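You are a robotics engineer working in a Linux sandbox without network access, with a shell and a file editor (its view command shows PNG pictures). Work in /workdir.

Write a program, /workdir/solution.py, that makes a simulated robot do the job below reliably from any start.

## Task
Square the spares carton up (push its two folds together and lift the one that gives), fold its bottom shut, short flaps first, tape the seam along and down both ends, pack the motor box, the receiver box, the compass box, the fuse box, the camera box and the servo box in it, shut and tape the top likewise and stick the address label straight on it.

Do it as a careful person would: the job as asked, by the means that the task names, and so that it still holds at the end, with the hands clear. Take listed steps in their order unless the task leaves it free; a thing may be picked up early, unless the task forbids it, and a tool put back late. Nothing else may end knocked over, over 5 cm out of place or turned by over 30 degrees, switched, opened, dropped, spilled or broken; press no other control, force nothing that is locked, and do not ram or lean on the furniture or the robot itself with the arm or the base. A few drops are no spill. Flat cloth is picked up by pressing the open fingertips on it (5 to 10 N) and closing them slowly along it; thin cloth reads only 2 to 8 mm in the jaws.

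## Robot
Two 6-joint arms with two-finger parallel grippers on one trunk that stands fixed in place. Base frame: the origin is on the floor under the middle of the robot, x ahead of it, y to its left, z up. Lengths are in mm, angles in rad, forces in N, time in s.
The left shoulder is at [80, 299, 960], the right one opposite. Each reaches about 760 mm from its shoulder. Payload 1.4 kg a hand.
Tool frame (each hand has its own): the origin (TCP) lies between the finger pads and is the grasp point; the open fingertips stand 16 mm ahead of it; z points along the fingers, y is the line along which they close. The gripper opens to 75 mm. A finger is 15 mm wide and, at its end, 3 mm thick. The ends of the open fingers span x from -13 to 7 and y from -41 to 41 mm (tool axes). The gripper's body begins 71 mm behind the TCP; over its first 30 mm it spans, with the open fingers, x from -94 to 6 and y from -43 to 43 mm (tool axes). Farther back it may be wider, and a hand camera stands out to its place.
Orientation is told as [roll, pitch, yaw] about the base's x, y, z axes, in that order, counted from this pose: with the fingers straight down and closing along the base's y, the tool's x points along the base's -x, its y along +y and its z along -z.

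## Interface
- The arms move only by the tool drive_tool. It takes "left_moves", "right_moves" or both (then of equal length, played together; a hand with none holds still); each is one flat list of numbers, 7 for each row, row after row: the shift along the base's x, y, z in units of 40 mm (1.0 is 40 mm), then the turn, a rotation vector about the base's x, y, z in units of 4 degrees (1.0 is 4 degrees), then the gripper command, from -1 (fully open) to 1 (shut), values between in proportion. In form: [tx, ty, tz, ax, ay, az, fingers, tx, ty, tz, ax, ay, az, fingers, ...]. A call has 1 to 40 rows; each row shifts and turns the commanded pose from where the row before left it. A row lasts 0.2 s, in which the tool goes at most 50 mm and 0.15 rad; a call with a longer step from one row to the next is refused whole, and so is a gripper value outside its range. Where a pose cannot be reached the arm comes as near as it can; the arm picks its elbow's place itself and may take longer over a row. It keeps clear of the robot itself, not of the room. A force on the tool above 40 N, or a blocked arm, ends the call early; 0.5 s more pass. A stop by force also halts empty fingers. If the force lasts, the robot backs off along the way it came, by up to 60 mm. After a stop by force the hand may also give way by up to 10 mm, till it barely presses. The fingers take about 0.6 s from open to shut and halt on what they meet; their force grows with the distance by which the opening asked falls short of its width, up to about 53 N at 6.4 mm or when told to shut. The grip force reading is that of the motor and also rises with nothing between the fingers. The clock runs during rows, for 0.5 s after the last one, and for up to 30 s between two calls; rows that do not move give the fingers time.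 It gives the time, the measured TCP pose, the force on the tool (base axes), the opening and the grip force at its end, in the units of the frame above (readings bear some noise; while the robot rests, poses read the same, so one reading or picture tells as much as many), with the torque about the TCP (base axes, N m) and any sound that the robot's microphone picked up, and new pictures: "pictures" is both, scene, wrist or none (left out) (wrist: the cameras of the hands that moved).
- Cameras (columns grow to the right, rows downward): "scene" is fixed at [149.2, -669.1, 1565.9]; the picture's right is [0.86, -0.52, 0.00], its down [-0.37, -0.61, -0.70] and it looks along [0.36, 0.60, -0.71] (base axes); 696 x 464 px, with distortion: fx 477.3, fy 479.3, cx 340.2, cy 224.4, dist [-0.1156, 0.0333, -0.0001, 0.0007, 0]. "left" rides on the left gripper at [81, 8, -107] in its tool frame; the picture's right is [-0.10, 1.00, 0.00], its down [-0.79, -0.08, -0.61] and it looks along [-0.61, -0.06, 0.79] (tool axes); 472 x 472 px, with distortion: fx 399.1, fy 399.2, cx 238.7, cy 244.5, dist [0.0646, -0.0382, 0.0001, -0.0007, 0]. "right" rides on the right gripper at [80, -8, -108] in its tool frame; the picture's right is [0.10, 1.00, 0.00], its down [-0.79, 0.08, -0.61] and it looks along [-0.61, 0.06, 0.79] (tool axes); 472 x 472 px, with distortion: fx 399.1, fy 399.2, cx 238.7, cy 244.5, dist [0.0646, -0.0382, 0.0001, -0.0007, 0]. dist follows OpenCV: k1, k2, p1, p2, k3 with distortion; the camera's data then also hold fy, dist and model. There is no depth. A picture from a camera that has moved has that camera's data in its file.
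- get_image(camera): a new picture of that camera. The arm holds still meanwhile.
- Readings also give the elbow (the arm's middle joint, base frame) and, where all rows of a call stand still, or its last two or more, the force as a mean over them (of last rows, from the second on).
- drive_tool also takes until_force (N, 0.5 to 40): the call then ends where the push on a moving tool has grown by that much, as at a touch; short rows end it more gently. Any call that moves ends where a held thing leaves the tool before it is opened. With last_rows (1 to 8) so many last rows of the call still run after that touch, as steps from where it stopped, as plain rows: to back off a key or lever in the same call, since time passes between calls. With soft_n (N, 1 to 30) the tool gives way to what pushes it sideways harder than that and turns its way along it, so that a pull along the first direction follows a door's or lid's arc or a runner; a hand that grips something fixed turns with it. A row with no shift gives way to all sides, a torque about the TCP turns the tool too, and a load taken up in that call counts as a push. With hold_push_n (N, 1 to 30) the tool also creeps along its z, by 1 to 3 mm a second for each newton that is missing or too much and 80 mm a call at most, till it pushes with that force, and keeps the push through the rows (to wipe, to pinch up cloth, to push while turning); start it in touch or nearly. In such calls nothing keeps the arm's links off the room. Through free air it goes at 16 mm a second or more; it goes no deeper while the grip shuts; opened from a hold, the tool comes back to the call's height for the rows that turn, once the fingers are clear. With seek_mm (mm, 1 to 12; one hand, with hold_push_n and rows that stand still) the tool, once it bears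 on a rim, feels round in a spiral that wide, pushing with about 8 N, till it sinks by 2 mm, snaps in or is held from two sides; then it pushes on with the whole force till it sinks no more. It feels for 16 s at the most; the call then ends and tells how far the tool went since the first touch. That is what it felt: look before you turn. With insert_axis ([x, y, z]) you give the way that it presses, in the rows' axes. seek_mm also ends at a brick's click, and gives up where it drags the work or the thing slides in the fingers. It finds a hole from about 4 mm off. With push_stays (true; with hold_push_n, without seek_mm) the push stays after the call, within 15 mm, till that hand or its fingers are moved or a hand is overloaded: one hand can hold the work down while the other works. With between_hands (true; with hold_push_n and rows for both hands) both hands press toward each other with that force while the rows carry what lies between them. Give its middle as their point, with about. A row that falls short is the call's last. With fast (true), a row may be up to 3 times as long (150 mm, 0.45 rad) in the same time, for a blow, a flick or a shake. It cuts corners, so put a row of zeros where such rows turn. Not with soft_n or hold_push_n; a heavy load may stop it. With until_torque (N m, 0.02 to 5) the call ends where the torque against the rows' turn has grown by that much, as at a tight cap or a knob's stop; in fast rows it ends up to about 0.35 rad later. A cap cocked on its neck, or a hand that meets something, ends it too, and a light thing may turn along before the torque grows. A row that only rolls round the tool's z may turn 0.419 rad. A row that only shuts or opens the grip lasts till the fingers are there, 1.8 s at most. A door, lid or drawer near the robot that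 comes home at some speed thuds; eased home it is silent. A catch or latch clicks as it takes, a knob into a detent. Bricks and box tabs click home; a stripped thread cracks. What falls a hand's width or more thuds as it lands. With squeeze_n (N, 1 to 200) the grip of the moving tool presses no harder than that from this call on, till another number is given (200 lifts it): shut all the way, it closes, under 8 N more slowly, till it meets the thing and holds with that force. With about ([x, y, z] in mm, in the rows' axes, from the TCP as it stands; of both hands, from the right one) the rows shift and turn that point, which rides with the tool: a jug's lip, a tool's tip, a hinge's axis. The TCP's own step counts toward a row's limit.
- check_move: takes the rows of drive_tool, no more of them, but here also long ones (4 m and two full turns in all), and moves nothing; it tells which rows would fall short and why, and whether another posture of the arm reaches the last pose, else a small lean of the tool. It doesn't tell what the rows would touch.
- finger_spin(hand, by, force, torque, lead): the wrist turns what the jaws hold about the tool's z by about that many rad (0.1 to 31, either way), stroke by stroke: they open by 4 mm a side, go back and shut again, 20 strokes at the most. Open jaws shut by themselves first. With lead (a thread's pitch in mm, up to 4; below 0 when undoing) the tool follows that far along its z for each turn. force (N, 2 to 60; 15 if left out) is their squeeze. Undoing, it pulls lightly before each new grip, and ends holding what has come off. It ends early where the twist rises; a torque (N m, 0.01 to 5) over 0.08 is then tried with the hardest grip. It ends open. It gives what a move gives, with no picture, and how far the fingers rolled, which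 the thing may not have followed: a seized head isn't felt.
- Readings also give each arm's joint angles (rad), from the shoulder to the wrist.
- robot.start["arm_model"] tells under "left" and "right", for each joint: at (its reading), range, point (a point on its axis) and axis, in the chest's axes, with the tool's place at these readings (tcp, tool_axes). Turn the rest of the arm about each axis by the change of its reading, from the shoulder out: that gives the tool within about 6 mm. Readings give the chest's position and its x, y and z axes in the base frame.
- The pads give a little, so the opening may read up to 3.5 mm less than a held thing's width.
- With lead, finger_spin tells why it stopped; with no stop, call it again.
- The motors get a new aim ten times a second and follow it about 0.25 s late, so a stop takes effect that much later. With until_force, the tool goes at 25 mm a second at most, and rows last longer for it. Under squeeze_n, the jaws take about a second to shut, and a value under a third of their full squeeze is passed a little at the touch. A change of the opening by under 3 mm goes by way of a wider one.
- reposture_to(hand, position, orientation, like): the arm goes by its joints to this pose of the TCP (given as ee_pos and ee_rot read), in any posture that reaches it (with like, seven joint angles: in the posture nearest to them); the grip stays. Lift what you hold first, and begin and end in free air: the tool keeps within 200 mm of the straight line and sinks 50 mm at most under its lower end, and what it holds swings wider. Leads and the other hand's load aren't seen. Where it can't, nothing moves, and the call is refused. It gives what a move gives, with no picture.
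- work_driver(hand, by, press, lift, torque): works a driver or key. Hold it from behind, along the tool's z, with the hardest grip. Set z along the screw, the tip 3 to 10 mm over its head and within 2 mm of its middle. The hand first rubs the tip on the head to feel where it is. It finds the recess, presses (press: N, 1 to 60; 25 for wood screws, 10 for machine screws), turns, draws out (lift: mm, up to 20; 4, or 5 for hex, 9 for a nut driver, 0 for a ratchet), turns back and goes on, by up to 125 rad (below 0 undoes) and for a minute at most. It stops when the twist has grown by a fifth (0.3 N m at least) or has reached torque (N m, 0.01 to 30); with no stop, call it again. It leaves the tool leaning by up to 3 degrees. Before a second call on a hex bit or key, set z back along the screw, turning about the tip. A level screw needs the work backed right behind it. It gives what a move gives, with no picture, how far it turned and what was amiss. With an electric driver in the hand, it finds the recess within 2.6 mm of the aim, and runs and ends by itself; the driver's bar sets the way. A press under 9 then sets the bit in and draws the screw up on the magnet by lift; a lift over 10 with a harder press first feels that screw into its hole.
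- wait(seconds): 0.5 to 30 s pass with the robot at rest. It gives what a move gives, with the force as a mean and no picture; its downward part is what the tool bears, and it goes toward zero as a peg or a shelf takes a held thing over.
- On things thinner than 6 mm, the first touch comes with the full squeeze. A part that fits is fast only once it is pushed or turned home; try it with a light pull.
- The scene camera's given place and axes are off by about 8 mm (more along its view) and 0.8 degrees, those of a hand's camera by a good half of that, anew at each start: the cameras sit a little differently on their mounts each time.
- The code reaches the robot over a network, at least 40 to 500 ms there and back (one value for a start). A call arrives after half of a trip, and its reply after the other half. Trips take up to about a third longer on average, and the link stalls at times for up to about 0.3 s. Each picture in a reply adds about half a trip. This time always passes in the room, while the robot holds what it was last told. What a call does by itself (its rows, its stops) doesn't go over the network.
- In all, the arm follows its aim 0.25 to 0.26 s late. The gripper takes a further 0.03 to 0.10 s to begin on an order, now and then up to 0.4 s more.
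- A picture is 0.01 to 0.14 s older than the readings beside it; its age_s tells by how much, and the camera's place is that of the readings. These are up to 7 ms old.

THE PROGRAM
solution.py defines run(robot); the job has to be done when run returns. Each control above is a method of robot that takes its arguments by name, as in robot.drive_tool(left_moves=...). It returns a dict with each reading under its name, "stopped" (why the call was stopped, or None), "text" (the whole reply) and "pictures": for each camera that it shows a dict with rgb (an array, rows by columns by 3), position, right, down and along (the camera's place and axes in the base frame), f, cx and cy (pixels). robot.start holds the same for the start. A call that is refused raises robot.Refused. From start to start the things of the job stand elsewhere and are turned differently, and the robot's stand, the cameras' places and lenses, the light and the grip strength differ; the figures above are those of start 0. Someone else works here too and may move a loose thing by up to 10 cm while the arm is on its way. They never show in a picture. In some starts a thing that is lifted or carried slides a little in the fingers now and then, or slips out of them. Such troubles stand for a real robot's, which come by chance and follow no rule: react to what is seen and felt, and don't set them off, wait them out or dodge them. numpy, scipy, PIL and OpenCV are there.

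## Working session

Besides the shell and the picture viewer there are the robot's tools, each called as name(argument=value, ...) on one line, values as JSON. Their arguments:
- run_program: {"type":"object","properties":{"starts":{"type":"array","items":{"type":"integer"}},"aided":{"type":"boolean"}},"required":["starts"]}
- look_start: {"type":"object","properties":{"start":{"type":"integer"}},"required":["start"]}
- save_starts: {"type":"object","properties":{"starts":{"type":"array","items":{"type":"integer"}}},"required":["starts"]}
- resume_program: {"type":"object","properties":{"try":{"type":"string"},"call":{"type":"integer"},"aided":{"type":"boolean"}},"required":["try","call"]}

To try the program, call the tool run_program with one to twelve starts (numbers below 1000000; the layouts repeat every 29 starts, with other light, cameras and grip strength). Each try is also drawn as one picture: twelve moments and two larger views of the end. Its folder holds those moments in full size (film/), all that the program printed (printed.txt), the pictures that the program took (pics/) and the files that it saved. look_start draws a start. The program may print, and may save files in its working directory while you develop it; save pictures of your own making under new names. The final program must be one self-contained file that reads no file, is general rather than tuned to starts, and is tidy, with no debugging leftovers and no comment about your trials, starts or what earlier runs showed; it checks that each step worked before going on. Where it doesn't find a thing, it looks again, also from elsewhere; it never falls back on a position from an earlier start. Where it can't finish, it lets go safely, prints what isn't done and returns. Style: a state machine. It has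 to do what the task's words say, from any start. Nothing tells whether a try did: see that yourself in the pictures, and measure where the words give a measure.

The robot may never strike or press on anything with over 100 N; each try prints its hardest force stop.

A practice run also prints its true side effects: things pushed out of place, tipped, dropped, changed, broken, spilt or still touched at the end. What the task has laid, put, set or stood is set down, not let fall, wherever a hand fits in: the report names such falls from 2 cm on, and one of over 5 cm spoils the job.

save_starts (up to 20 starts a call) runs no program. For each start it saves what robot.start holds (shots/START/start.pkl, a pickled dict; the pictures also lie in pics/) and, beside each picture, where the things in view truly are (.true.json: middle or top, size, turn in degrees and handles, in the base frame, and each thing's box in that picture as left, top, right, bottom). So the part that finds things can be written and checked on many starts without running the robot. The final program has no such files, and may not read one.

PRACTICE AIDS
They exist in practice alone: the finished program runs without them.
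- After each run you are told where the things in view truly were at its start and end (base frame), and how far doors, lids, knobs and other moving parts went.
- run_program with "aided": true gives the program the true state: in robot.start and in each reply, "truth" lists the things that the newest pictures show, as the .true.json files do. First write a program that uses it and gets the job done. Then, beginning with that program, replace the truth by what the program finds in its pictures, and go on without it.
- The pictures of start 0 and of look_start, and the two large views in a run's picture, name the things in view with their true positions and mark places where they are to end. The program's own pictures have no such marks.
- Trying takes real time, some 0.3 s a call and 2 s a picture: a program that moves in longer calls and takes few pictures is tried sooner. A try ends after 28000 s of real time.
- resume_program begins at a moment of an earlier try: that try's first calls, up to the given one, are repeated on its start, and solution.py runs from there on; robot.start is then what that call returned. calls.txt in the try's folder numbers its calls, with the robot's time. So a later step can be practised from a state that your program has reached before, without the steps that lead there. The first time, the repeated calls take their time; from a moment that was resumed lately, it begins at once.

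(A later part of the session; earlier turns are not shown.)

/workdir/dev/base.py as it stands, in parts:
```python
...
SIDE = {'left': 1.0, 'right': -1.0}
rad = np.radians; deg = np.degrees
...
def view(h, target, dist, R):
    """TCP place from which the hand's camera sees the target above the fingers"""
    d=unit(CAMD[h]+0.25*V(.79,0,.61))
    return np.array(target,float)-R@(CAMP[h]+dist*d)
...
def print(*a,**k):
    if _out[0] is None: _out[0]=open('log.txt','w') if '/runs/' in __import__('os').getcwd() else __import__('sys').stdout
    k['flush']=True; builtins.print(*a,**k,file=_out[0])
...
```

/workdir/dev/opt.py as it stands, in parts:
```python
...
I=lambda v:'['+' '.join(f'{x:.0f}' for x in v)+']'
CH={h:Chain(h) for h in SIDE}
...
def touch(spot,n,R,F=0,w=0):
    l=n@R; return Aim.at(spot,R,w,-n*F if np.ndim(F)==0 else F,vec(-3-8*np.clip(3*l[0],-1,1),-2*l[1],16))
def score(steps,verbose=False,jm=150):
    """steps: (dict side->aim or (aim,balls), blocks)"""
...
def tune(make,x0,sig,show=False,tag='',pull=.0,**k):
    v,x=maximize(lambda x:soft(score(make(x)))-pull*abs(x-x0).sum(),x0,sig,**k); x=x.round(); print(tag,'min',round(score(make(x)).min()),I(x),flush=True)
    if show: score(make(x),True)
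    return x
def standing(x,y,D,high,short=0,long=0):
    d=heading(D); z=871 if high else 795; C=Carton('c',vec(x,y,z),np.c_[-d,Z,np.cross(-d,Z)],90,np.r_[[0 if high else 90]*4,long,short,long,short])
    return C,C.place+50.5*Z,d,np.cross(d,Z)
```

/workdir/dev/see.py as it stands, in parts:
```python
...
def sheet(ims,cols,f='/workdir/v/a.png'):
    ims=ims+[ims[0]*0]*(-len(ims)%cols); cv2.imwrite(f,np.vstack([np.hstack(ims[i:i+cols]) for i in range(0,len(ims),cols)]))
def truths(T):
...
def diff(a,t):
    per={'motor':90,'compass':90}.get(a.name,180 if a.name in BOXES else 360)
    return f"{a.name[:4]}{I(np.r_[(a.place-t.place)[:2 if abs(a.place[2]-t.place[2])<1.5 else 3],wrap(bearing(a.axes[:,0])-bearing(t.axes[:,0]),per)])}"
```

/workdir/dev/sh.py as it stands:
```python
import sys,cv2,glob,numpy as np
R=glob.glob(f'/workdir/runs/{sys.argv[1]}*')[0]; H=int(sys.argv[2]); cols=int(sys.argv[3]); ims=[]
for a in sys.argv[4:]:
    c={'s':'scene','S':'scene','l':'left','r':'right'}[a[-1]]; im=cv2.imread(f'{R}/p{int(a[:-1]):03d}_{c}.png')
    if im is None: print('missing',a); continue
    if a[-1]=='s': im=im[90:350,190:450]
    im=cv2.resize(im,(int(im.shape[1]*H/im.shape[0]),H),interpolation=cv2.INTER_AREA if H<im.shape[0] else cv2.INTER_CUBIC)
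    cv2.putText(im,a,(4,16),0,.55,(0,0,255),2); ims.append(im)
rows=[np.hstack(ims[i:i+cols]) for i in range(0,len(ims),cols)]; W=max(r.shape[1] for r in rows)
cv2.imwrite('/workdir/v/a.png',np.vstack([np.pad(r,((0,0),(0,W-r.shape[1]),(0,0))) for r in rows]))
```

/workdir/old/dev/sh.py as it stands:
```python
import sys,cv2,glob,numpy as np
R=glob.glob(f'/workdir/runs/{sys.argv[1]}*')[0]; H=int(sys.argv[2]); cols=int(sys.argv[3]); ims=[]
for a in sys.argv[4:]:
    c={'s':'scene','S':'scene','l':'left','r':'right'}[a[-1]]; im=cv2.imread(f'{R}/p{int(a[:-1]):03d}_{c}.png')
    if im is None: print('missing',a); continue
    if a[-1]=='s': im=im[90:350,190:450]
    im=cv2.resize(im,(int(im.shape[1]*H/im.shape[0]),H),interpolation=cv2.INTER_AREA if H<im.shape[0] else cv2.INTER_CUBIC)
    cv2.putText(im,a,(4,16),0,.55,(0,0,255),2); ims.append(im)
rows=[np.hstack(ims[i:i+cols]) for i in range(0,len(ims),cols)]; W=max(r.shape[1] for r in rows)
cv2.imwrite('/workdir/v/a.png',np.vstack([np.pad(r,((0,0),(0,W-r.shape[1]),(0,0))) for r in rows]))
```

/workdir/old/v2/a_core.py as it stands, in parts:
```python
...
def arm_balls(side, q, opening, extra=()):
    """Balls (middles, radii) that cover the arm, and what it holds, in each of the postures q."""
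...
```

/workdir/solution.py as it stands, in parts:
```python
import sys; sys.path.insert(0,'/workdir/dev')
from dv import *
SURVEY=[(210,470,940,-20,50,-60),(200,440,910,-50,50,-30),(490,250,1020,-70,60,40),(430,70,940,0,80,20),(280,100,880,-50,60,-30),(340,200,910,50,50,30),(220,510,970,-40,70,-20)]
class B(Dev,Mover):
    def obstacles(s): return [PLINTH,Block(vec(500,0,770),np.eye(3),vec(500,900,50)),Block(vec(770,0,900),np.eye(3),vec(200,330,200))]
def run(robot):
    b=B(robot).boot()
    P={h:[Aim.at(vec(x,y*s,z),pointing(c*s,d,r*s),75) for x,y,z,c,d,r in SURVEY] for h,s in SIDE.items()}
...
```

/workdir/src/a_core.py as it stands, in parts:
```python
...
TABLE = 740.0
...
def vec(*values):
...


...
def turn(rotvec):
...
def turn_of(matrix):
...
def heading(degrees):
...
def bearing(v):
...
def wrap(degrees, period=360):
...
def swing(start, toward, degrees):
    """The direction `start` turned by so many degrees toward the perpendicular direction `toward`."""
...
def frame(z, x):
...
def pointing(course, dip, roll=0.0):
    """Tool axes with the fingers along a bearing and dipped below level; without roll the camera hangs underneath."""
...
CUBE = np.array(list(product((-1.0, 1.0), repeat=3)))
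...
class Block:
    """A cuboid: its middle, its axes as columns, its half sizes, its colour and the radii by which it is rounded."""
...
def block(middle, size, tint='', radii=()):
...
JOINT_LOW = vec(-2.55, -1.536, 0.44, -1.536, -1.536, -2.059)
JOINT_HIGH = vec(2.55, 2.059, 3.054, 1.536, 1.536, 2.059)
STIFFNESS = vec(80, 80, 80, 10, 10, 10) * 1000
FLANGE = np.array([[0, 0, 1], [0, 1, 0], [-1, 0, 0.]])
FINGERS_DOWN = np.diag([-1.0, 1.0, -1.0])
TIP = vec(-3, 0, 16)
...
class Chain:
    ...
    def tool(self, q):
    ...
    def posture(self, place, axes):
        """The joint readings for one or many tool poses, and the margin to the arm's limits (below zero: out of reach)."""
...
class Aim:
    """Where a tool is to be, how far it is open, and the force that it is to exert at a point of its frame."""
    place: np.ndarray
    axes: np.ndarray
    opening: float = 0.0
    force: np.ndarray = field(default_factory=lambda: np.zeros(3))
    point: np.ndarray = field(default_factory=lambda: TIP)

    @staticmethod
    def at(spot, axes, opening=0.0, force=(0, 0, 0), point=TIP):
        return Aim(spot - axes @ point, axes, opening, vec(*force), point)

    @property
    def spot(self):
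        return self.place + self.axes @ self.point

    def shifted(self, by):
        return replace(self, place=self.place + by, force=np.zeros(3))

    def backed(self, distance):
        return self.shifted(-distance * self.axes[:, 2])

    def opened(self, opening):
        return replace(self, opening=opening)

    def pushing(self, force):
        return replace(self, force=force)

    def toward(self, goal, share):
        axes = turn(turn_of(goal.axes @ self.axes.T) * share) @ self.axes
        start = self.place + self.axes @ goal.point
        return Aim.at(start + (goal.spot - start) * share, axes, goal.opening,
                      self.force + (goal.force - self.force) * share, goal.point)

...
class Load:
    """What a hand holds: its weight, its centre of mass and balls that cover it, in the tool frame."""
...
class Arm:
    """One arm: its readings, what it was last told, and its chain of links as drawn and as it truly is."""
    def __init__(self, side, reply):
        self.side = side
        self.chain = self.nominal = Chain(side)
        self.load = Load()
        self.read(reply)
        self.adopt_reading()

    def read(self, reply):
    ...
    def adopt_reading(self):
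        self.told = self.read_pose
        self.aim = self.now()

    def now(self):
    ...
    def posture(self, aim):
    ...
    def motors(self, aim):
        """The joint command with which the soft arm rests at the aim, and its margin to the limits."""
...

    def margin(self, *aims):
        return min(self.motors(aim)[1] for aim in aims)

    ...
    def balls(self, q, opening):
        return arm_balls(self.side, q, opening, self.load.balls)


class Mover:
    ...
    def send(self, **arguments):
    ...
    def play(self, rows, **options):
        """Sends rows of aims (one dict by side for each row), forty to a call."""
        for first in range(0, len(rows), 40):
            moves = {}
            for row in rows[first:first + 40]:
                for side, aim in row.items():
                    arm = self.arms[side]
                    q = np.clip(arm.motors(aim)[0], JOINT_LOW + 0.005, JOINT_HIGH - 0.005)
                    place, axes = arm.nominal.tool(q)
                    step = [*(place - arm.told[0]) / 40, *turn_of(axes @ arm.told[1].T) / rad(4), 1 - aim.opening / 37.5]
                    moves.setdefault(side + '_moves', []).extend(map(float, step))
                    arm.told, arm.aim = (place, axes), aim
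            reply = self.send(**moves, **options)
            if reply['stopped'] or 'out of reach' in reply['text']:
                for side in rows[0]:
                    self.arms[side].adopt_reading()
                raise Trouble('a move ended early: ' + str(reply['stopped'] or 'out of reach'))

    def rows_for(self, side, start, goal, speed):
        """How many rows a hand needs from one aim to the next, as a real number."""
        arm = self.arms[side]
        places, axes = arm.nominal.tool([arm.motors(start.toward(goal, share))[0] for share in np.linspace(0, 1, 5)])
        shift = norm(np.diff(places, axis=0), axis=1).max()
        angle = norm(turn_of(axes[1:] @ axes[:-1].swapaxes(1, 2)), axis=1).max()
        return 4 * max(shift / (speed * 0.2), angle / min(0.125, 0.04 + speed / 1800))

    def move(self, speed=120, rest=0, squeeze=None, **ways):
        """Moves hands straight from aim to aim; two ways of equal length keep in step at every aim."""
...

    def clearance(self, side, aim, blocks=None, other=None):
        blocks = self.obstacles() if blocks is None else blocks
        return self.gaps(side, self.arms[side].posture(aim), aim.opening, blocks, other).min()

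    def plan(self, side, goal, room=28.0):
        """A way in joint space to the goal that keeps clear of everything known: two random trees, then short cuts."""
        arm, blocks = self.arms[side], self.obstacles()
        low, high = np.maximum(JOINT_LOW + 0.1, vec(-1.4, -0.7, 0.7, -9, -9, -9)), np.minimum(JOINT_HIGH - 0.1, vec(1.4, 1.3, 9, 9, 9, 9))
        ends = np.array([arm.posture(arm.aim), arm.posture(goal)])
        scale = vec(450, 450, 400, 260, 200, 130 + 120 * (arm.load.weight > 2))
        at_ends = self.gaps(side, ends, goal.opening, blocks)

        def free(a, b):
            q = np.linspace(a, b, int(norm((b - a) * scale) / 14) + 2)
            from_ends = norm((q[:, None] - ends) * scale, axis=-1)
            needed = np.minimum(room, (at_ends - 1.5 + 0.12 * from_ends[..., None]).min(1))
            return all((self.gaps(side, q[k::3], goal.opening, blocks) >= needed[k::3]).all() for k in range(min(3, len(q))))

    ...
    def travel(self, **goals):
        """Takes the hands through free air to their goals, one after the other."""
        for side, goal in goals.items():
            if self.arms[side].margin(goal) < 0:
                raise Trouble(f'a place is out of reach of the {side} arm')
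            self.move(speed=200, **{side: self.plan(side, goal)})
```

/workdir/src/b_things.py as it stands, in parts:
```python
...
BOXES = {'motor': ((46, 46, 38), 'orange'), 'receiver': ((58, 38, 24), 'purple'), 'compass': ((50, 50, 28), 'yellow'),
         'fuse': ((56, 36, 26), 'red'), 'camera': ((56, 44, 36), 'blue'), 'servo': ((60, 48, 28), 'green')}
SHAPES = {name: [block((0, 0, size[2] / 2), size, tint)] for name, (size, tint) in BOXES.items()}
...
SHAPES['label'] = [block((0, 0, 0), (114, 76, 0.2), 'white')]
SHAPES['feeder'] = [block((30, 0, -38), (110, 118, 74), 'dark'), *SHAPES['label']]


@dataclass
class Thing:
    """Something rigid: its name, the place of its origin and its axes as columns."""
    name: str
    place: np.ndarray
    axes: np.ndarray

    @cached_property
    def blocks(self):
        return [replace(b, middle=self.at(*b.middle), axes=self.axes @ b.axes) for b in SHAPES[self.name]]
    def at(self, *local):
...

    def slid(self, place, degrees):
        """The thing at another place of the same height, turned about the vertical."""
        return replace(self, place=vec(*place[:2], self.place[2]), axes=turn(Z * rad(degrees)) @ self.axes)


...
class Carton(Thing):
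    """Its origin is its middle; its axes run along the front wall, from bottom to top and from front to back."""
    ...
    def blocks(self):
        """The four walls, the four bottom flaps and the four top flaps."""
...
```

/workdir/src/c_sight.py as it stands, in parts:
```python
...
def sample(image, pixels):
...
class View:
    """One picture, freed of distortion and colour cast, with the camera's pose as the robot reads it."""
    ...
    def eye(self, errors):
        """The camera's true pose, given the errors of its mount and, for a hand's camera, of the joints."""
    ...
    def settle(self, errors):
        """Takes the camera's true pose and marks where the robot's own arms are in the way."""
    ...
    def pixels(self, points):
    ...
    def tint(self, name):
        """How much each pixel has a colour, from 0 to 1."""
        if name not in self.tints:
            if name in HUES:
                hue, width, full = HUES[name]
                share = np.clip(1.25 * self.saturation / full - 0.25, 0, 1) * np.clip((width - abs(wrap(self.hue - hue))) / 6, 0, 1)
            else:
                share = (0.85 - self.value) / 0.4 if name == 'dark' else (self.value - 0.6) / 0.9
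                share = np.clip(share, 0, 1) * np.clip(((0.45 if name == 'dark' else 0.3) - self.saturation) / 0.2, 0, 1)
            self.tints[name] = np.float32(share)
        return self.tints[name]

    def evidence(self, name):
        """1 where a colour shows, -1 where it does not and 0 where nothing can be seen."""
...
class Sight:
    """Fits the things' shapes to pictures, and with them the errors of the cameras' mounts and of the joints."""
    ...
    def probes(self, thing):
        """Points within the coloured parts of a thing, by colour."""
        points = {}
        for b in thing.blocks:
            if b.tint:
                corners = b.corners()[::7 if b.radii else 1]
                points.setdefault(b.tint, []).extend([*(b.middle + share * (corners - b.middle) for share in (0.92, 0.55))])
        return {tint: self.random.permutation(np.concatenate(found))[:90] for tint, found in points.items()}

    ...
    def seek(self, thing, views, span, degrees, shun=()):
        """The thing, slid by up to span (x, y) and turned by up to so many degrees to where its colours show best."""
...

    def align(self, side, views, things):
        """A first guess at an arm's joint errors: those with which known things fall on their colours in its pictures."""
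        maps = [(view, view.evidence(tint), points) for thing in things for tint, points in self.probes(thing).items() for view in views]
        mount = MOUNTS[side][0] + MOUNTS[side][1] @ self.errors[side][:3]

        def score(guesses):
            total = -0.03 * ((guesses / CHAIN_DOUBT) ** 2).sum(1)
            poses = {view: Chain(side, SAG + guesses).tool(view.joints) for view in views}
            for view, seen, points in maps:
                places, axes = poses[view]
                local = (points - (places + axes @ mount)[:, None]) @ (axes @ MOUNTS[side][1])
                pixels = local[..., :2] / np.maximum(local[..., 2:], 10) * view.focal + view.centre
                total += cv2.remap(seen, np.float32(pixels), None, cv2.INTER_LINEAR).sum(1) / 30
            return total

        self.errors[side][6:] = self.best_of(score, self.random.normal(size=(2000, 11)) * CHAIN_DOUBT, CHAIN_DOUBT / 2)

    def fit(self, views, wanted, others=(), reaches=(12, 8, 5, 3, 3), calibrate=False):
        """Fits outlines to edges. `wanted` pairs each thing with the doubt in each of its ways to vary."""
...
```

```bash
cd /workdir; cat > /tmp/o4.py <<'E'
import sys; sys.path.insert(0,'/workdir/dev')
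from opt import *
def make(x,h):
    st=[]
    for D,cy,z in [(88,80,823),(90,80,925),(108,30,925),(128,-20,925),(128,-20,815)]:
        d=heading(D); f=np.cross(d,Z); c=vec(435,cy,z); n=d*SIDE[h]; co,dip,ro=[np.interp(D,[90,125],x[k::3]) for k in range(3)]
        for t in (-30,30): st.append(({h:touch(c+n*113+f*t,n,pointing(bearing(-n)+co,dip,ro),7)},[Block(c,np.c_[d,f,Z],vec(113,150,150))]))
    return st
for h,x0 in [('left',[20,30,0]),('left',[40,30,-60]),('left',[0,40,60]),('right',[-45,25,60]),('right',[-45,25,-60]),('right',[-35,20,0])]:
    tune(lambda x:make(x,h),np.array(x0*2,float),12,tag=h,gens=14,pull=.03)
E
python3 /tmp/o4.py &
cat > /tmp/o5.py <<'E'
import sys; sys.path.insert(0,'/workdir/dev')
from opt import *
import json,glob
pt=vec(-3,0,8); out=[]
for s in range(29):
    T={t['name']:t for f in sorted(glob.glob(f'/workdir/shots/{s}/pics/*.true.json')) for t in json.load(open(f))['things']}
    if 'address label' not in T: continue
    t=T['address label']; F=Thing('feeder',vec(*t['centre']),turn(Z*rad(t['yaw']+90))); ax=t['yaw']+90; r=[]
    for dip in (9,16):
        ok=[de for de in range(-80,81,10) if score([({'right':Aim.at(F.at(-57+a,-10*np.sign(de),z)-b*heading(ax+de),pointing(ax+de,dip,ro),24,point=pt)},F.blocks[:1]) for a,z,b in [(9,0,0),(9,0,35),(-110,25,0)] for ro in [90]]).min()>3]
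        ok2=[de for de in range(-80,81,10) if score([({'right':Aim.at(F.at(-57+a,-10*np.sign(de),z)-b*heading(ax+de),pointing(ax+de,dip,ro),24,point=pt)},F.blocks[:1]) for a,z,b in [(9,0,0),(9,0,35),(-110,25,0)] for ro in [-90]]).min()>3]
        r.append(''.join('B' if de in ok and de in ok2 else '+' if de in ok else '-' if de in ok2 else '.' for de in range(-80,81,10)))
    out.append(f"{s:2d} {I(F.place[:2])} {wrap(ax):3.0f} {r[0]} {r[1]}")
print('\n'.join(out))
for D in (90,110,125,145):
  C,o,d,f=standing(435,-20,D,0,90,90)
  for sg in (1,-1):
    r=[]
    for dip in (9,16,25):
        r.append(''.join('.+-B'[sum(k*(score([({'right':Aim.at(o-f*50-d*sg*48+Z*9-b*heading(bearing(d*sg)+de),pointing(bearing(d*sg)+de,dip,ro),10,point=pt)},C.blocks) for b in (0,50)]).min()>1) for k,ro in [(1,90),(2,-90)])] for de in range(-80,81,10)))
    print('lay',D,sg,*r)
E
python3 /tmp/o5.py; wait
```

```text
left min 32 [15 22 -29 20 29 -36]
left min 34 [29 16 -62 15 31 -60]
 0 [529 -457] -31 ...----.......+++ ...-----.....++++
 1 [600 -447] -23 ...----.....++++. ...--BB-...++B++.
 2 [625 -447]  -3 .-B-.....++B++... .--BB-..+BB+++...
 3 [446 -441] -29 ...---........... ..-----..........
 4 [676 -459]   1 .BB--...+BBB+.... .-BBBBBBBBB++....
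 5 [649 -413]  17 B--....+BB++..... -BBBBBBBB+++.....
 6 [503 -464]  12 ........+++...... --.....+++++.....
 7 [477 -415]  29 .......++........ ......++++.......
 8 [557 -489]  30 .....++++........ -B.+BB+++........
 9 [591 -422]  -7 .----......++++.. .-----...++B+++..
10 [543 -393]   2 ---.......++++... ----.....+++++...
11 [573 -380]   0 .---......++++... ---B-....++++++..
12 [629 -458] -20 ..--B--.....+B++. ..---BB--++BB+++.
13 [473 -480]   0 -........+++..... ---.....+++++....
14 [432 -447]   2 ...........+..... ...........++....
15 [512 -509]  -2 --.......+++..... ---.....+++++....
16 [483 -576]  -3 -.......+++...... --....++++++.....
17 [387 -388]   4 ................. .............+...
18 [458 -548]  -9 --.......+++..... ---.....+++++....
19 [581 -496]  12 -......+B++...... -B--.++B++++.....
20 [424 -408] -23 ..-.............. ..-..............
21 [449 -460]  13 ........++....... -......++++......
22 [353 -424]   8 ................. ...........+.....
23 [607 -361] -29 ....-----......++ ....---BB-...++++
25 [522 -516]   1 --......++++..... ---....++++++....
26 [669 -464]   3 -BB--...+BB++.... --BBBBBBBBB++....
27 [524 -401]  12 -........+++..... ---.....+++++....
28 [518 -475]  37 .....+++......... ...++++++........
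lay 90 1 ................. ....+..++........ BBBBBB+++++......
lay 90 -1 ...............-. ...............-. ...............--
lay 110 1 ................. ..+-+..+......... BBBB+++++........
lay 110 -1 ................. ................. ............-----
lay 125 1 ...-............. ++B.+............ BB+++++..........
lay 125 -1 ................. ................. ...........----BB
lay 145 1 ++............... B++.............. +++++............
lay 145 -1 ................. .........-....... ........-----BBBB
left min 23 [16 19 33 -18 36 57]
right min 33 [-27 16 65 -40 22 60]
right min 3 [-27 19 -37 -43 7 -39]
right min 31 [-26 19 36 -36 23 29]
```

```bash
cd /workdir; cat > /tmp/o5.py <<'E'
import sys; sys.path.insert(0,'/workdir/dev')
from opt import *
import json,glob
pt=vec(-3,0,8); DE=range(-70,61,10); print('              ',*[f'{d:3d}' for d in DE])
def least(fn): return next((f'{dip:3d}' for dip in range(6,60,2) if fn(dip)),'  .')
for s in range(29):
    T={t['name']:t for f in sorted(glob.glob(f'/workdir/shots/{s}/pics/*.true.json')) for t in json.load(open(f))['things']}
    if 'address label' not in T: continue
    t=T['address label']; F=Thing('feeder',vec(*t['centre']),turn(Z*rad(t['yaw']+90))); ax=t['yaw']+90
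    if F.place[0]>530 and s not in(4,8,23): continue
    print(f"{s:2d}{I(F.place[:2])}{wrap(ax):3.0f}",*[least(lambda dip:score([({'right':Aim.at(F.at(-48,0,0)-b*heading(ax+de),pointing(ax+de,dip,90),24,point=pt)},F.blocks[:1]) for b in (0,25)]).min()>5) for de in DE])
for D,cy in [(125,-20),(110,-20),(90,0),(90,100),(110,100)]:
  C,o,d,f=standing(435,cy,D,0,90,90)
  print(f'lay {D:3d} {cy:4d}   ',*[least(lambda dip:score([({'right':Aim.at(o-f*40-d*70+Z*9-b*heading(D+de),pointing(D+de,dip,90),10,point=pt)},C.blocks) for b in (0,30)]).min()>3) for de in DE])
E
python3 /tmp/o5.py; ls runs/028_start0/p*png runs/029_start0/p*png | sed 's/.*\/p//; s/.png//' | tr '\n' ' '; dev/lg 029 170 | grep -v '^#[0-9]* pic .*| *$' | tail -32
```

```text
               -70 -60 -50 -40 -30 -20 -10   0  10  20  30  40  50  60
 0[529 -457]-31   .   .   .   .  10  14  20  22  22  20  16  12   6   6
 3[446 -441]-29   .   .   .   .   .  24  28  30  30  28  24  14   8   6
 4[676 -459]  1   6   6   6   6   6   6   6   6   6   6   6   6   .   .
 6[503 -464] 12  16  20  22  22  20  18  12   8   6   6   6  16  36  54
 7[477 -415] 29  24  26  26  22  18  12   8   6   6   8  20  34  48  58
 8[557 -489] 30  16  16  14  10   8   6   6   6   6   .   .   .   .   .
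13[473 -480]  0   .  18  22  26  26  22  18  14   8   6   6   6  16  30
14[432 -447]  2   .   .  28  30  30  30  28  22  10   6   6   8  14  26
15[512 -509] -2   8  14  18  20  20  18  16  12   6   6   6   6  18  42
16[483 -576] -3  12  16  20  20  18  16  12   6   6   6   6  14  42   .
17[387 -388]  4   .   .   .  50  50  48  40  32  24  12   6   8  10  16
18[458 -548] -9  10  16  20  24  24  22  18  12   8   6   6   6  16  34
20[424 -408]-23   .   .   .   .   .   .  40  40  36  30  26  18   8   6
21[449 -460] 13  22  26  28  28  28  24  14   8   6   6   8  18  32  44
22[353 -424]  8   .  52  54  52  48  40  28  26  38  42   8  12  18  26
23[607 -361]-29   .   .   .   .   6   6  10  14  16  16  14  10   6   6
25[522 -516]  1  10  14  18  20  18  16  12   8   6   6   6   6  30   .
27[524 -401] 12  10  16  20  22  22  20  16  12   6   6   6   6  18  38
28[518 -475] 37  20  18  16  12   6   6   6   6  14  44   .   .   .   .
lay 125  -20     12  12  14  12   8  22  46   .   .   .   .   .   .   .
lay 110  -20     16  12  14  12   8   6  12  28  46   .   .   .   .   .
lay  90    0     20  20  18  16  10   6   6   6  10  22  34  52   .   .
lay  90  100     14  14  14  14  10   6   6   6  10  22  24   .   .   .
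lay 110  100     14  12  14  12   8   6   6   8   .   .   .   .   .   .
161_left 168_scene 169_right 171_scene 172_right 174_scene 175_right 177_scene 178_right 180_scene 181_right 183_scene 184_right 186_scene 187_right 189_scene 190_right 192_scene 193_right 196_scene 197_left 198_right 198_right 201_scene 202_left 204_scene 205_left 207_scene 208_left 210_scene 211_left 213_scene 214_left 216_scene 217_left 219_scene 220_left 222_scene 223_left 226_scene 227_left 229_scene 230_left 231_right  carton [428 -2 871] u [ 0.33 -0.94 0. ] v [-0. -0. -1.] th 91
#209 t=286 R[359 20 933] e[0 -1 2] r0 F[0 2 1] w0 | address label:[404 1 929] y-127 t8 bb=90 fb=90 rb=90 th=91 
#210 pic scene | address label:[404 1 929] y-127 t8 bb=90 fb=90 rb=90 th=91
#211 pic left | address label:[404 1 929] y-127 t8 bb=90 fb=90 rb=90 th=91
 carton [428 -2 871] u [ 0.33 -0.94 0. ] v [-0. -0. -1.] th 91
#212 t=289 L[413 -7 929] e[1 1 6] r0 F[-2 3 8] w0 | address label:[404 1 929] y-127 t9 bb=90 fb=90 rb=90 th=91 
#213 pic scene | address label:[404 1 929] y-127 t9 bb=90 fb=90 rb=90 th=91
#214 pic left | address label:[404 1 929] y-127 t9 bb=90 fb=90 rb=90 th=91
 carton [428 -2 871] u [ 0.33 -0.94 0. ] v [-0. -0. -1.] th 91
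 .. #215 right gap -0 row 0/3 finger 22
#215 t=291 R[358 21 937] e[-0 0 6] r1 F[0 1 0] w10 | address label:[404 1 930] y-127 t0 bb=90 fb=90 rb=90 th=91 
#216 pic scene | address label:[404 1 930] y-127 t0 bb=90 fb=90 rb=90 th=91
#217 pic left | address label:[404 1 930] y-127 t0 bb=90 fb=90 rb=90 th=91
 carton [428 -2 871] u [ 0.33 -0.94 0. ] v [-0. -0. -1.] th 91
#218 t=293 R[347 16 937] e[3 1 6] r1 F[1 -0 0] w10 | address label:[404 1 928] y-127 t0 bb=90 fb=90 rb=90 th=91 
#219 pic scene | address label:[404 1 928] y-127 t0 bb=90 fb=90 rb=90 th=91
#220 pic left | address label:[404 1 928] y-127 t0 bb=90 fb=90 rb=90 th=91
 carton [428 -2 871] u [ 0.33 -0.94 0. ] v [-0. -0. -1.] th 91
#221 t=295 R[311 3 929] e[-0 -0 -2] r0 F[0 1 1] w10 | address label:[403 1 926] y-127 t0 bb=90 fb=90 rb=90 th=91 
#222 pic scene | address label:[403 1 926] y-127 t0 bb=90 fb=90 rb=90 th=91
#223 pic left | address label:[403 1 926] y-127 t0 bb=90 fb=90 rb=90 th=91
 carton [428 -2 871] u [ 0.33 -0.94 0. ] v [-0. -0. -1.] th 91
#224 t=296 R[275 -10 953] e[1 0 -0] r0 F[1 1 -3] w10 | address label:[403 1 926] y-127 t0 bb=90 fb=90 rb=90 th=91 
#225 t=299 L[364 28 950] e[-1 -0 -3] r0 F[1 -1 1] w0 | address label:[403 1 925] y-127 t0 bb=90 fb=90 rb=90 th=91 
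#226 pic scene | address label:[403 1 925] y-127 t0 bb=90 fb=90 rb=90 th=91
#227 pic left | address label:[403 1 925] y-127 t0 bb=90 fb=90 lb=90 rb=90 th=91
 carton [428 -2 871] u [ 0.33 -0.94 0. ] v [-0. -0. -1.] th 91
#228 t=302 L[381 17 1002] e[1 1 -1] r0 F[-2 1 -2] w0 | address label:[404 1 925] y-127 t0 bb=90 fb=90 lb=90 rb=90 th=91 
#229 pic scene | address label:[404 1 925] y-127 t0 bb=90 fb=90 lb=90 rb=90 th=91
#230 pic left | address label:[404 1 925] y-127 t0 bb=90 fb=90 rb=90 th=91
#231 pic right | address label:[404 1 925] y-127 t0 bb=90 fb=90 lb=90 rb=90 th=91
 carton [428 -2 871] u [ 0.33 -0.94 0. ] v [-0. -0. -1.] th 91
```

```bash
cd /workdir; python3 dev/sh.py 029 330 4 205l 211l 214l 223l 210s 222s 230l 231r
```

```text
(no output)
```

View /workdir/v/a.png

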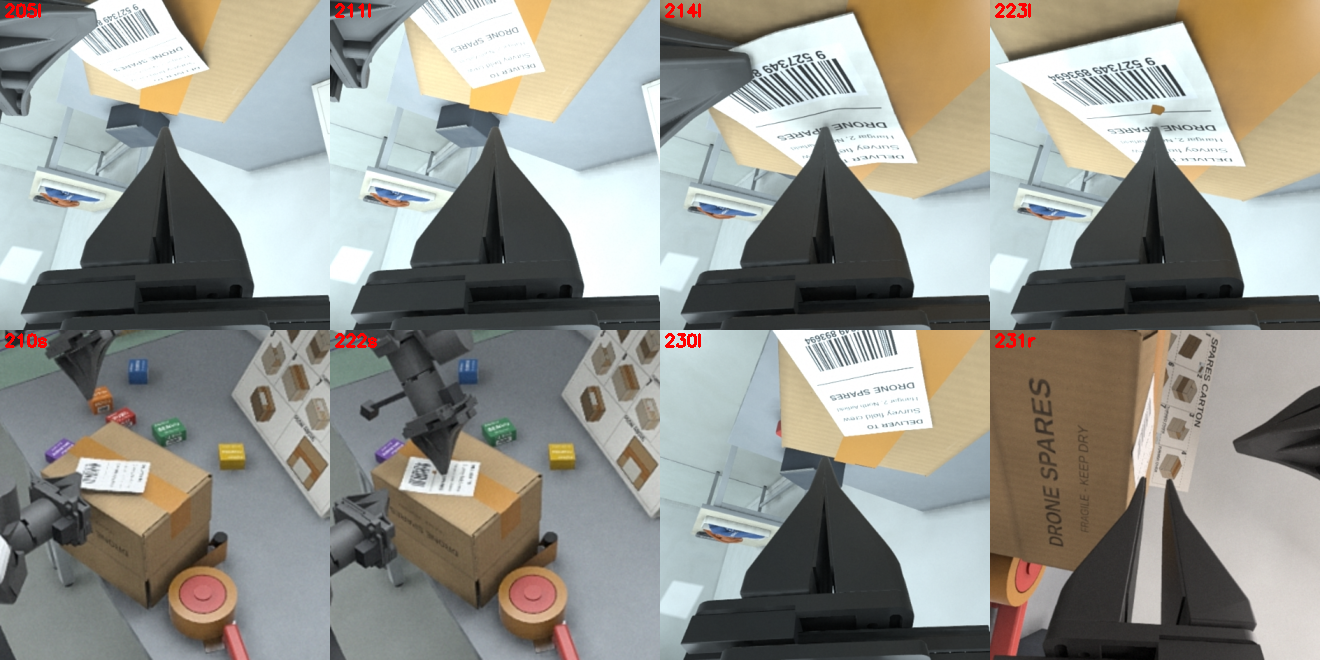

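```bash
cd /workdir; cat > /tmp/fr.py <<'E'
import sys; sys.path.insert(0,'/workdir/dev')
from opt import *
import glob,pickle
A=[]
for d in sorted(glob.glob('/workdir/runs/031_*')):
    L=[r for r in pickle.load(open(d+'/log.pkl','rb')) if 'left_ee_pos' in r]
    for h in SIDE:
        Q=np.array([CH[h].posture(*r['cmd'][h])[0] for r in L]); J=np.array([r['joints'][h] for r in L]); dq=np.diff(Q,axis=0); e=np.degrees(Q-J)[1:]*np.sign(dq); e[abs(dq)<.05]=np.nan
        A.append(np.r_[np.nanmedian(e,0),np.nanmedian(abs(e-np.nanmedian(e,0)),0)])
A=np.array(A); print(A[:10]); print(A.mean(0),A.std(0))
E
python3 /tmp/fr.py; dev/lg 011 150 | head -24; dev/lg 017 150 | head -14; tail -12 runs/008_start0/solution.py
```

```text
[[0.24 0.27 0.53 0.24 0.45 0.24 0.06 0.37 0.1  0.17 0.12 0.04]
 [0.17 0.35 0.62 0.43 0.33 0.45 0.12 0.32 0.11 0.18 0.1  0.1 ]
 [0.14 0.29 0.49 0.19 0.28 0.2  0.05 0.47 0.49 0.21 0.04 0.13]
 [0.29 0.45 0.64 0.3  0.23 0.32 0.08 0.25 0.41 0.14 0.13 0.09]
 [0.18 0.54 0.57 0.17 0.35 0.19 0.1  0.08 0.25 0.26 0.21 0.17]
 [0.25 0.36 0.39 0.2  0.25 0.26 0.06 0.06 0.04 0.17 0.04 0.06]
 [0.29 0.26 0.28 0.25 0.31 0.44 0.1  0.14 0.27 0.27 0.08 0.1 ]
 [0.13 0.43 0.4  0.25 0.35 0.27 0.24 0.12 0.22 0.22 0.16 0.22]
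 [0.02 0.34 0.38 0.14 0.2  0.24 0.07 0.06 0.13 0.29 0.09 0.12]
 [0.16 0.33 0.39 0.15 0.18 0.2  0.1  0.14 0.27 0.14 0.07 0.1 ]]
[0.2  0.35 0.46 0.2  0.32 0.25 0.12 0.21 0.25 0.19 0.11 0.14] [0.1  0.11 0.16 0.12 0.07 0.12 0.06 0.11 0.12 0.07 0.06 0.08]
resumed at 43 71.3 71.3 [array([0.4, 0. , 0.1]), array([-0.2, -0.2, 0.1])]
#44 t=74.8 | R p=[467.8 71.7 879.8] e=[ 2. -7. 1.9] eR=[-0.5 -0.6 -0.2] F=[-3.4 -3.6 0.3] w=0.0 g=36.7 
#45 t=80.3 | L p=[439. 225.6 900.7] e=[ 7.3 -0.4 10.5] eR=[-0.6 -2.1 0. ] F=[-1. 0.9 1.1] w=0.0 g=40.9 
 truth C:[469.0, 125.0, 742.0] y-78.0 t0 lewa=119 
#46 t=81.7 | R p=[486.3 -32.5 892. ] e=[-1.3 1. -3.4] eR=[-0.4 0.1 0.1] F=[0.2 0.4 0. ] w=0.0 g=36.6 
 truth C:[469.0, 125.0, 742.0] y-78.0 t0 lewa=119 
#47 t=83.9 | L p=[425. 281.1 838.4] e=[ 2.5 -0.4 2.5] eR=[-0.6 -0.5 0.2] F=[1.7 1.1 1.7] w=0.0 g=40.7 
 truth C:[483.0, 96.0, 796.0] y-75.0 t30 letofl=2 lewa=135 
#48 t=87.5 | L p=[456.3 145.6 947.7] e=[-0.6 2. -6.1] eR=[-0.1 0.4 -0.1] F=[ 0. -0.4 -0.5] w=0.0 g=40.9 
 truth C:[486.0, 80.0, 742.0] y-75.0 t0 lewa=94 
#49 pic scene
 truth C:[486.0, 80.0, 742.0] y-75.0 t0 lewa=94 
 carton [485. 86. 823.] u [ 0.25 -0.97 0. ] v [ 0.97 0.25 -0. ] th 94
#50 t=89.4 | L p=[ 440.6 285.8 1025.2] e=[-0.6 0.5 -2.9] eR=[0. 0.1 0.1] F=[-0.2 0.6 -0.7] w=0.0 g=39.4 
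    b.play({'left':b.joint('left',*at('left',-130,70,10),g=1),'right':b.joint('right',*at('right',290,70,0),g=1)})
    both((-125,15,20),(290,15,0))
    both((-125,-3,25),(290,-3,5),v=5)
    both((-112,-3,25),(272,-3,5),v=5,pics='both')
    for F in [5,8,12,15,18,21]:
        both((-110,-3,25,F),(270,-3,5,F),v=5); b.angles()
        if b.truth['C left wall']['now']>10: break
    else:
      for z in [10,20,30,40]:
        both((-110,z,25,F),(270,-3,5,F),v=5); b.angles()
        if b.truth['C left wall']['now']>10: break
    b.pic('left','right')cut: /workdir/runs/011_start0/log.txt: No such file or directory
```

```bash
cd /workdir; python3 - <<'E'
s=open('src/a_core.py').read()
def R(x,y):
    global s
    assert x in s,x; s=s.replace(x,y)
R("FLANGE = np","FRICTION = rad([0.2, 0.33, 0.42, 0.2, 0.3, 0.25])\nSTRIDE = vec(450, 450, 400, 260, 200, 150)\nFLANGE = np")
R('''    @property
    def spot(self):''','''    @staticmethod
    def touching(spot, normal, axes, press=0.0, opening=0.0):
        """The fingertips' foremost corner on a surface with the given outward normal."""
        x, y, _ = normal @ axes
        return Aim.at(spot, axes, opening, -press * normal, TIP - vec(8 * np.clip(3 * x, -1, 1), 2 * y, 0))

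    @property
    def spot(self):''')
R('''        self.load = Load()
        self.read(reply)''','''        self.load = Load()
        self.trim = np.zeros(6)
        self.read(reply)''')
R('''        self.told = self.read_pose
''','''        self.told, self.wanted, self.drag = self.read_pose, self.joints, np.zeros(6)
''')
R('''    def margin(self, *aims):''','''    def step(self, aim):
        """The shift and turn that take the arm on to the aim, with a lead against its joints' friction."""
        q = self.motors(aim)[0]
        self.drag = np.clip(self.drag + q - self.wanted, -FRICTION, FRICTION)
        place, axes = self.nominal.tool(np.clip(q + self.drag + self.trim, JOINT_LOW + 0.005, JOINT_HIGH - 0.005))
        step = np.r_[place - self.told[0], turn_of(axes @ self.told[1].T)]
        self.told, self.wanted, self.aim = (place, axes), q, aim
        return step

    def reached(self):
        """Where the aim's spot has truly got to."""
        return replace(self.now(), point=self.aim.point).spot

    def margin(self, *aims):''')
R("return arm_balls(self.side, q, opening, self.load.balls)","return self.chain.balls(q, opening, self.load.balls)")
a=s.index("        for first in range(0, len(rows), 40):"); b=s.index("            if reply['stopped']")
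s=s[:a]+'''        moves = {side + '_moves': [] for side in rows[0]}
        for row in rows:
            steps = {side: self.arms[side].step(aim) for side, aim in row.items()}
            parts = 1 + int(max(max(norm(step[:3]) / 49, norm(step[3:]) / 0.148) for step in steps.values()))
            for side, step in steps.items():
                moves[side + '_moves'] += np.r_[step[:3] / 40 / parts, step[3:] / rad(4) / parts, 1 - row[side].opening / 37.5].tolist() * parts
        for first in range(0, max(map(len, moves.values())), 40 * 7):
            reply = self.send(**{key: numbers[first:first + 40 * 7] for key, numbers in moves.items()}, **options)
'''+s[b:]
R("min(0.125, 0.04 + speed / 1800)","min(0.135, 0.04 + speed / 1800)")
a=s.index("    def clearance(self"); b=s.index("    def plan(self")
s=s[:a]+'''    def slack(self, side, aims, blocks):
        """For each aim, the room that the arm keeps from its limits and from the blocks; thin parts need less of it."""
        arm = self.arms[side]
        q, margin = arm.chain.posture(np.array([aim.place for aim in aims]), np.array([aim.axes for aim in aims]))
        room, within = 150 * margin, margin > 0
        gaps = self.gaps(side, q[within], aims[0].opening, blocks) * (0.7 + 8 / arm.balls(q[0], 0)[1][1:])
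        room[within] = np.minimum(room[within], gaps.min(1))
        return room

'''+s[b:]
R("scale = vec(450, 450, 400, 260, 200, 130 + 120 * (arm.load.weight > 2))","scale = np.maximum(STRIDE, 250 * (arm.load.weight > 2))")
R('''            self.move(speed=200, **{side: self.plan(side, goal)})
''','''            self.move(speed=220, **{side: self.plan(side, goal)})
            self.learn_droop(side, 0.4)

    def learn_droop(self, side, share):
        arm = self.arms[side]
        arm.trim = np.clip(arm.trim + share * (arm.posture(arm.aim) - arm.joints), -0.03, 0.03)

    def home_in(self, side):
        """Makes up for what a hand in free air still lacks of its aim."""
        arm = self.arms[side]
        for _ in range(2):
            if norm(arm.reached() - arm.aim.spot) > 1.5:
                self.learn_droop(side, 0.9)
                self.move(rest=1, **{side: arm.aim})
''')
open('src/a_core.py','w').write(s)

s=open('src/b_things.py').read()
R('''SHAPES['feeder'] = [block((30, 0, -38), (110, 118, 74), 'dark'), *SHAPES['label']]
''','''SHAPES['feeder'] = [block((30, 0, -38), (110, 118, 74), 'dark'), *SHAPES['label']]
SHEET_UP = swing(Z, X, 29)
SHAPES['sheet'] = [Block(150 * SHEET_UP + 40 * np.cross(Y, SHEET_UP), frame(SHEET_UP, X), vec(48, 220, 160))]
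SHEET_PROBES = {tint: np.array([left * Y + up * SHEET_UP for left, up in spots]) for tint, spots in {
    'ink': [(143, 222), (43, 230), (-55, 230), (-153, 230), (146, 138), (48, 140), (-50, 132), (125, 45), (80, 45), (-70, 62), (-125, 62)],
    'paper': [(97, 228), (-8, 228), (-102, 228), (60, 187), (-120, 140), (-170, 140), (175, 50), (25, 50), (-20, 50), (-175, 50), (60, 95)]}.items()}
SHAPES['unknown'] = [block((500, 0, 30), (1000, 1800, 100)), block((770, 0, 160), (400, 660, 400))]
BALLS = {name: [(*corner * (vec(*size) / 2 - 9) + size[2] / 2 * Z, 12) for corner in CUBE] for name, (size, _) in BOXES.items()}
BALLS['gun'] = [*((x, y, z, r) for x, y, r in [(0, 0, 14), (-11, 16, 12), (-45, 20, 18)] for z in (-14, 14)),
                *((*vec(-104, 59, 0) + 28 * heading(a), 32) for a in range(0, 360, 60)), *((x, 33, 0, 19) for x in range(-170, -290, -22))]
BALLS['label'] = [(x, y, 0, 22) for x in (-10, 38) for y in (-20, 20)]
''')
R('''    def slid(self, place, degrees):''','''    @property
    def middle(self):
        return self.at(-141, 50, 0) if self.name == 'gun' else self.blocks[0].middle if self.name in BOXES else self.place

    def likes(self):
        """The thing in each of the ways to name its sides that cannot be told apart."""
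        period = 360 if self.name not in BOXES else 90 if np.ptp(BOXES[self.name][0][:2]) == 0 else 180
        return [self.slid(self.place, degrees) for degrees in range(0, 360, period)]

    def balls(self):
        balls = np.array(BALLS[self.name])
        return self.place + balls[:, :3] @ self.axes.T, balls[:, 3]

    def slid(self, place, degrees):''')
s+='''

def standing(place, seam, lower, shear=90.0):
    """The carton upright, its seam along a bearing, on its open (0) or shut (90) lower flaps, with the upper ones open."""
    height = TABLE + (131 if lower == 0 else 54)
    axes = np.column_stack([-heading(seam), Z, heading(seam + 90)])
    return Carton('carton', vec(*place[:2], height), axes, shear, np.repeat([float(lower), 0.0], 4))


@dataclass
class Grip:
    """How a hand holds a thing: the tool's place and axes in the thing's frame, and the width between the jaws."""
    place: np.ndarray
    axes: np.ndarray
    width: float

    @staticmethod
    def of(thing, aim, width):
        return Grip((aim.place - thing.place) @ thing.axes, thing.axes.T @ aim.axes, width)

    def on(self, thing, opening=0.0, force=(0, 0, 0)):
        """The hand's aim for a pose of the thing; its spot is the thing's origin."""
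        return Aim.at(thing.place, thing.axes @ self.axes, opening, force, -self.place @ self.axes)

    def thing(self, name, aim):
        axes = aim.axes @ self.axes.T
        return Thing(name, aim.place - axes @ self.place, axes)

    def load(self, name):
        weight, middle = (4.6, vec(-122, 42, 0)) if name == 'gun' else (0.6 * (name in BOXES), 15 * Z)
        balls = [(*(vec(*ball[:3]) - self.place) @ self.axes, ball[3]) for ball in BALLS[name]]
        return Load(weight, (middle - self.place) @ self.axes, balls)
'''
open('src/b_things.py','w').write(s)

s=open('src/c_sight.py').read()
R('''            else:
                share = (0.85''','''            elif name in SHEET_PROBES:
                share = np.clip(0.5 + (0.82 - self.rgb[..., 2] / self.rgb[..., 0]) * (4 if name == 'ink' else -4), 0, 1)
            else:
                share = (0.85''')
R('''        points = {}
        for b in thing.blocks:''','''        if thing.name == 'sheet':
            return {tint: thing.place + points @ thing.axes.T for tint, points in SHEET_PROBES.items()}
        points = {}
        for b in thing.blocks:''')
R('''    def align(self, side''','''    def showing(self, thing, view):
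        """How well a thing's colours show at its place in a picture, from -1 to 1."""
        return np.mean([sample(view.evidence(tint), view.pixels(points)).mean() for tint, points in self.probes(thing).items()])

    def align(self, side''')
open('src/c_sight.py','w').write(s)
E
cat > dev/mklay.py <<'E'
import sys; sys.path.insert(0,'/workdir/dev')
from see import *
import json
ims=[]; out={}
for s in range(29):
    T=[t for f in sorted(glob.glob(f'/workdir/shots/{s}/pics/*.true.json')) for t in json.load(open(f))['things']]
    for d in glob.glob(f'/workdir/runs/03[01]_start{s}'): T+=[t for r in pickle.load(open(d+'/log.pkl','rb')) for t in r.get('truth') or []]
    TT=truths(T); TT.pop('label',0); TT['carton']=Carton('carton',vec(*TT['carton'].place[:2],746.1),turn(Z*rad(bearing(TT['carton'].axes[:,0]))),2.2)
    st=pickle.load(open(f'/workdir/shots/{s}/start.pkl','rb')); S=Sight(); v=View('scene',st['pictures']['scene'],{h:Arm(h,st) for h in SIDE}); v.settle(S.errors); v.n=s
    if 'gun' not in TT: g=S.seek(Thing('gun',vec(600,-300,769),np.eye(3)),[v],(300,250),60); TT['gun']=g=S.fit([v],[(g,vec(30,30,0,0,0,20))],reaches=(5,3,3))[0].thing
    if 'feeder' not in TT: TT['feeder']=S.seek(Thing('feeder',vec(500,-430,815),np.eye(3)),[v],(200,130),40)
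    TT['sheet']=c=S.seek(Thing('sheet',vec(720,30,740),np.eye(3)),[v],(160,280),15); out[s]=TT
    print(s,I(c.place[:2]),round(bearing(c.axes[:,0])),round(S.showing(c,v),2),I([*TT['gun'].middle[:2],bearing(TT['gun'].axes[:,0])]),end=' | ')
    im=np.uint8(np.clip(v.rgb*140,0,255))[:,:,::-1].copy()
    for t,P in S.probes(c).items():
        for p in v.pixels(P): cv2.circle(im,np.int32(p),2,(0,0,255) if t=='ink' else (255,0,0),-1)
    ims.append(cv2.resize(im,(300,200),interpolation=cv2.INTER_AREA))
pickle.dump(out,open('/workdir/dev/layouts.pkl','wb')); sheet(ims,6)
E
python3 dev/mklay.py
```

```text
0 [793 64] -8 0.94 [548 -281 11] | 1 [720 -11] 5 0.96 [502 -271 10] | 2 [729 18] 8 0.91 [502 -271 10] | 3 [663 -33] -4 0.72 [402 -271 10] | 4 [770 55] 4 0.97 [502 -271 10] | 5 [792 167] -2 0.91 [502 -221 10] | 6 [654 35] -6 0.94 [425 -289 38] | 7 [597 108] 1 0.76 [402 -221 10] | 8 [754 89] 7 0.97 [502 -271 10] | 9 [792 112] 2 0.97 [502 -221 10] | 10 [698 -53] 8 0.95 [459 -634 71] | 11 [757 82] 3 0.96 [502 -221 10] | 12 [795 124] 0 0.97 [562 -259 15] | 13 [691 -44] 2 0.77 [402 -321 10] | 14 [618 -29] 0 0.99 [402 -271 10] | 15 [684 -53] 2 0.91 [451 -311 10] | 16 [735 -166] 10 0.94 [371 142 -78] | 17 [648 99] -1 0.97 [402 -221 10] | 18 [706 -102] 8 0.92 [497 -392 10] | 19 [713 -123] 6 0.94 [452 -321 10] | 20 [692 -17] 5 0.95 [452 -221 10] | 21 [646 23] 10 0.97 [398 -281 10] | 22 [630 29] -3 0.96 [402 -221 10] | 23 [705 -4] 8 0.99 [502 -171 10] | 24 [718 -23] -5 0.86 [502 -221 10] | 25 [736 94] 6 0.92 [452 -321 10] | 26 [759 49] -1 0.94 [195 -471 -13] | 27 [758 59] 7 0.96 [553 -215 11] | 28 [694 43] 13 0.94 [186 -637 59] | 
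```

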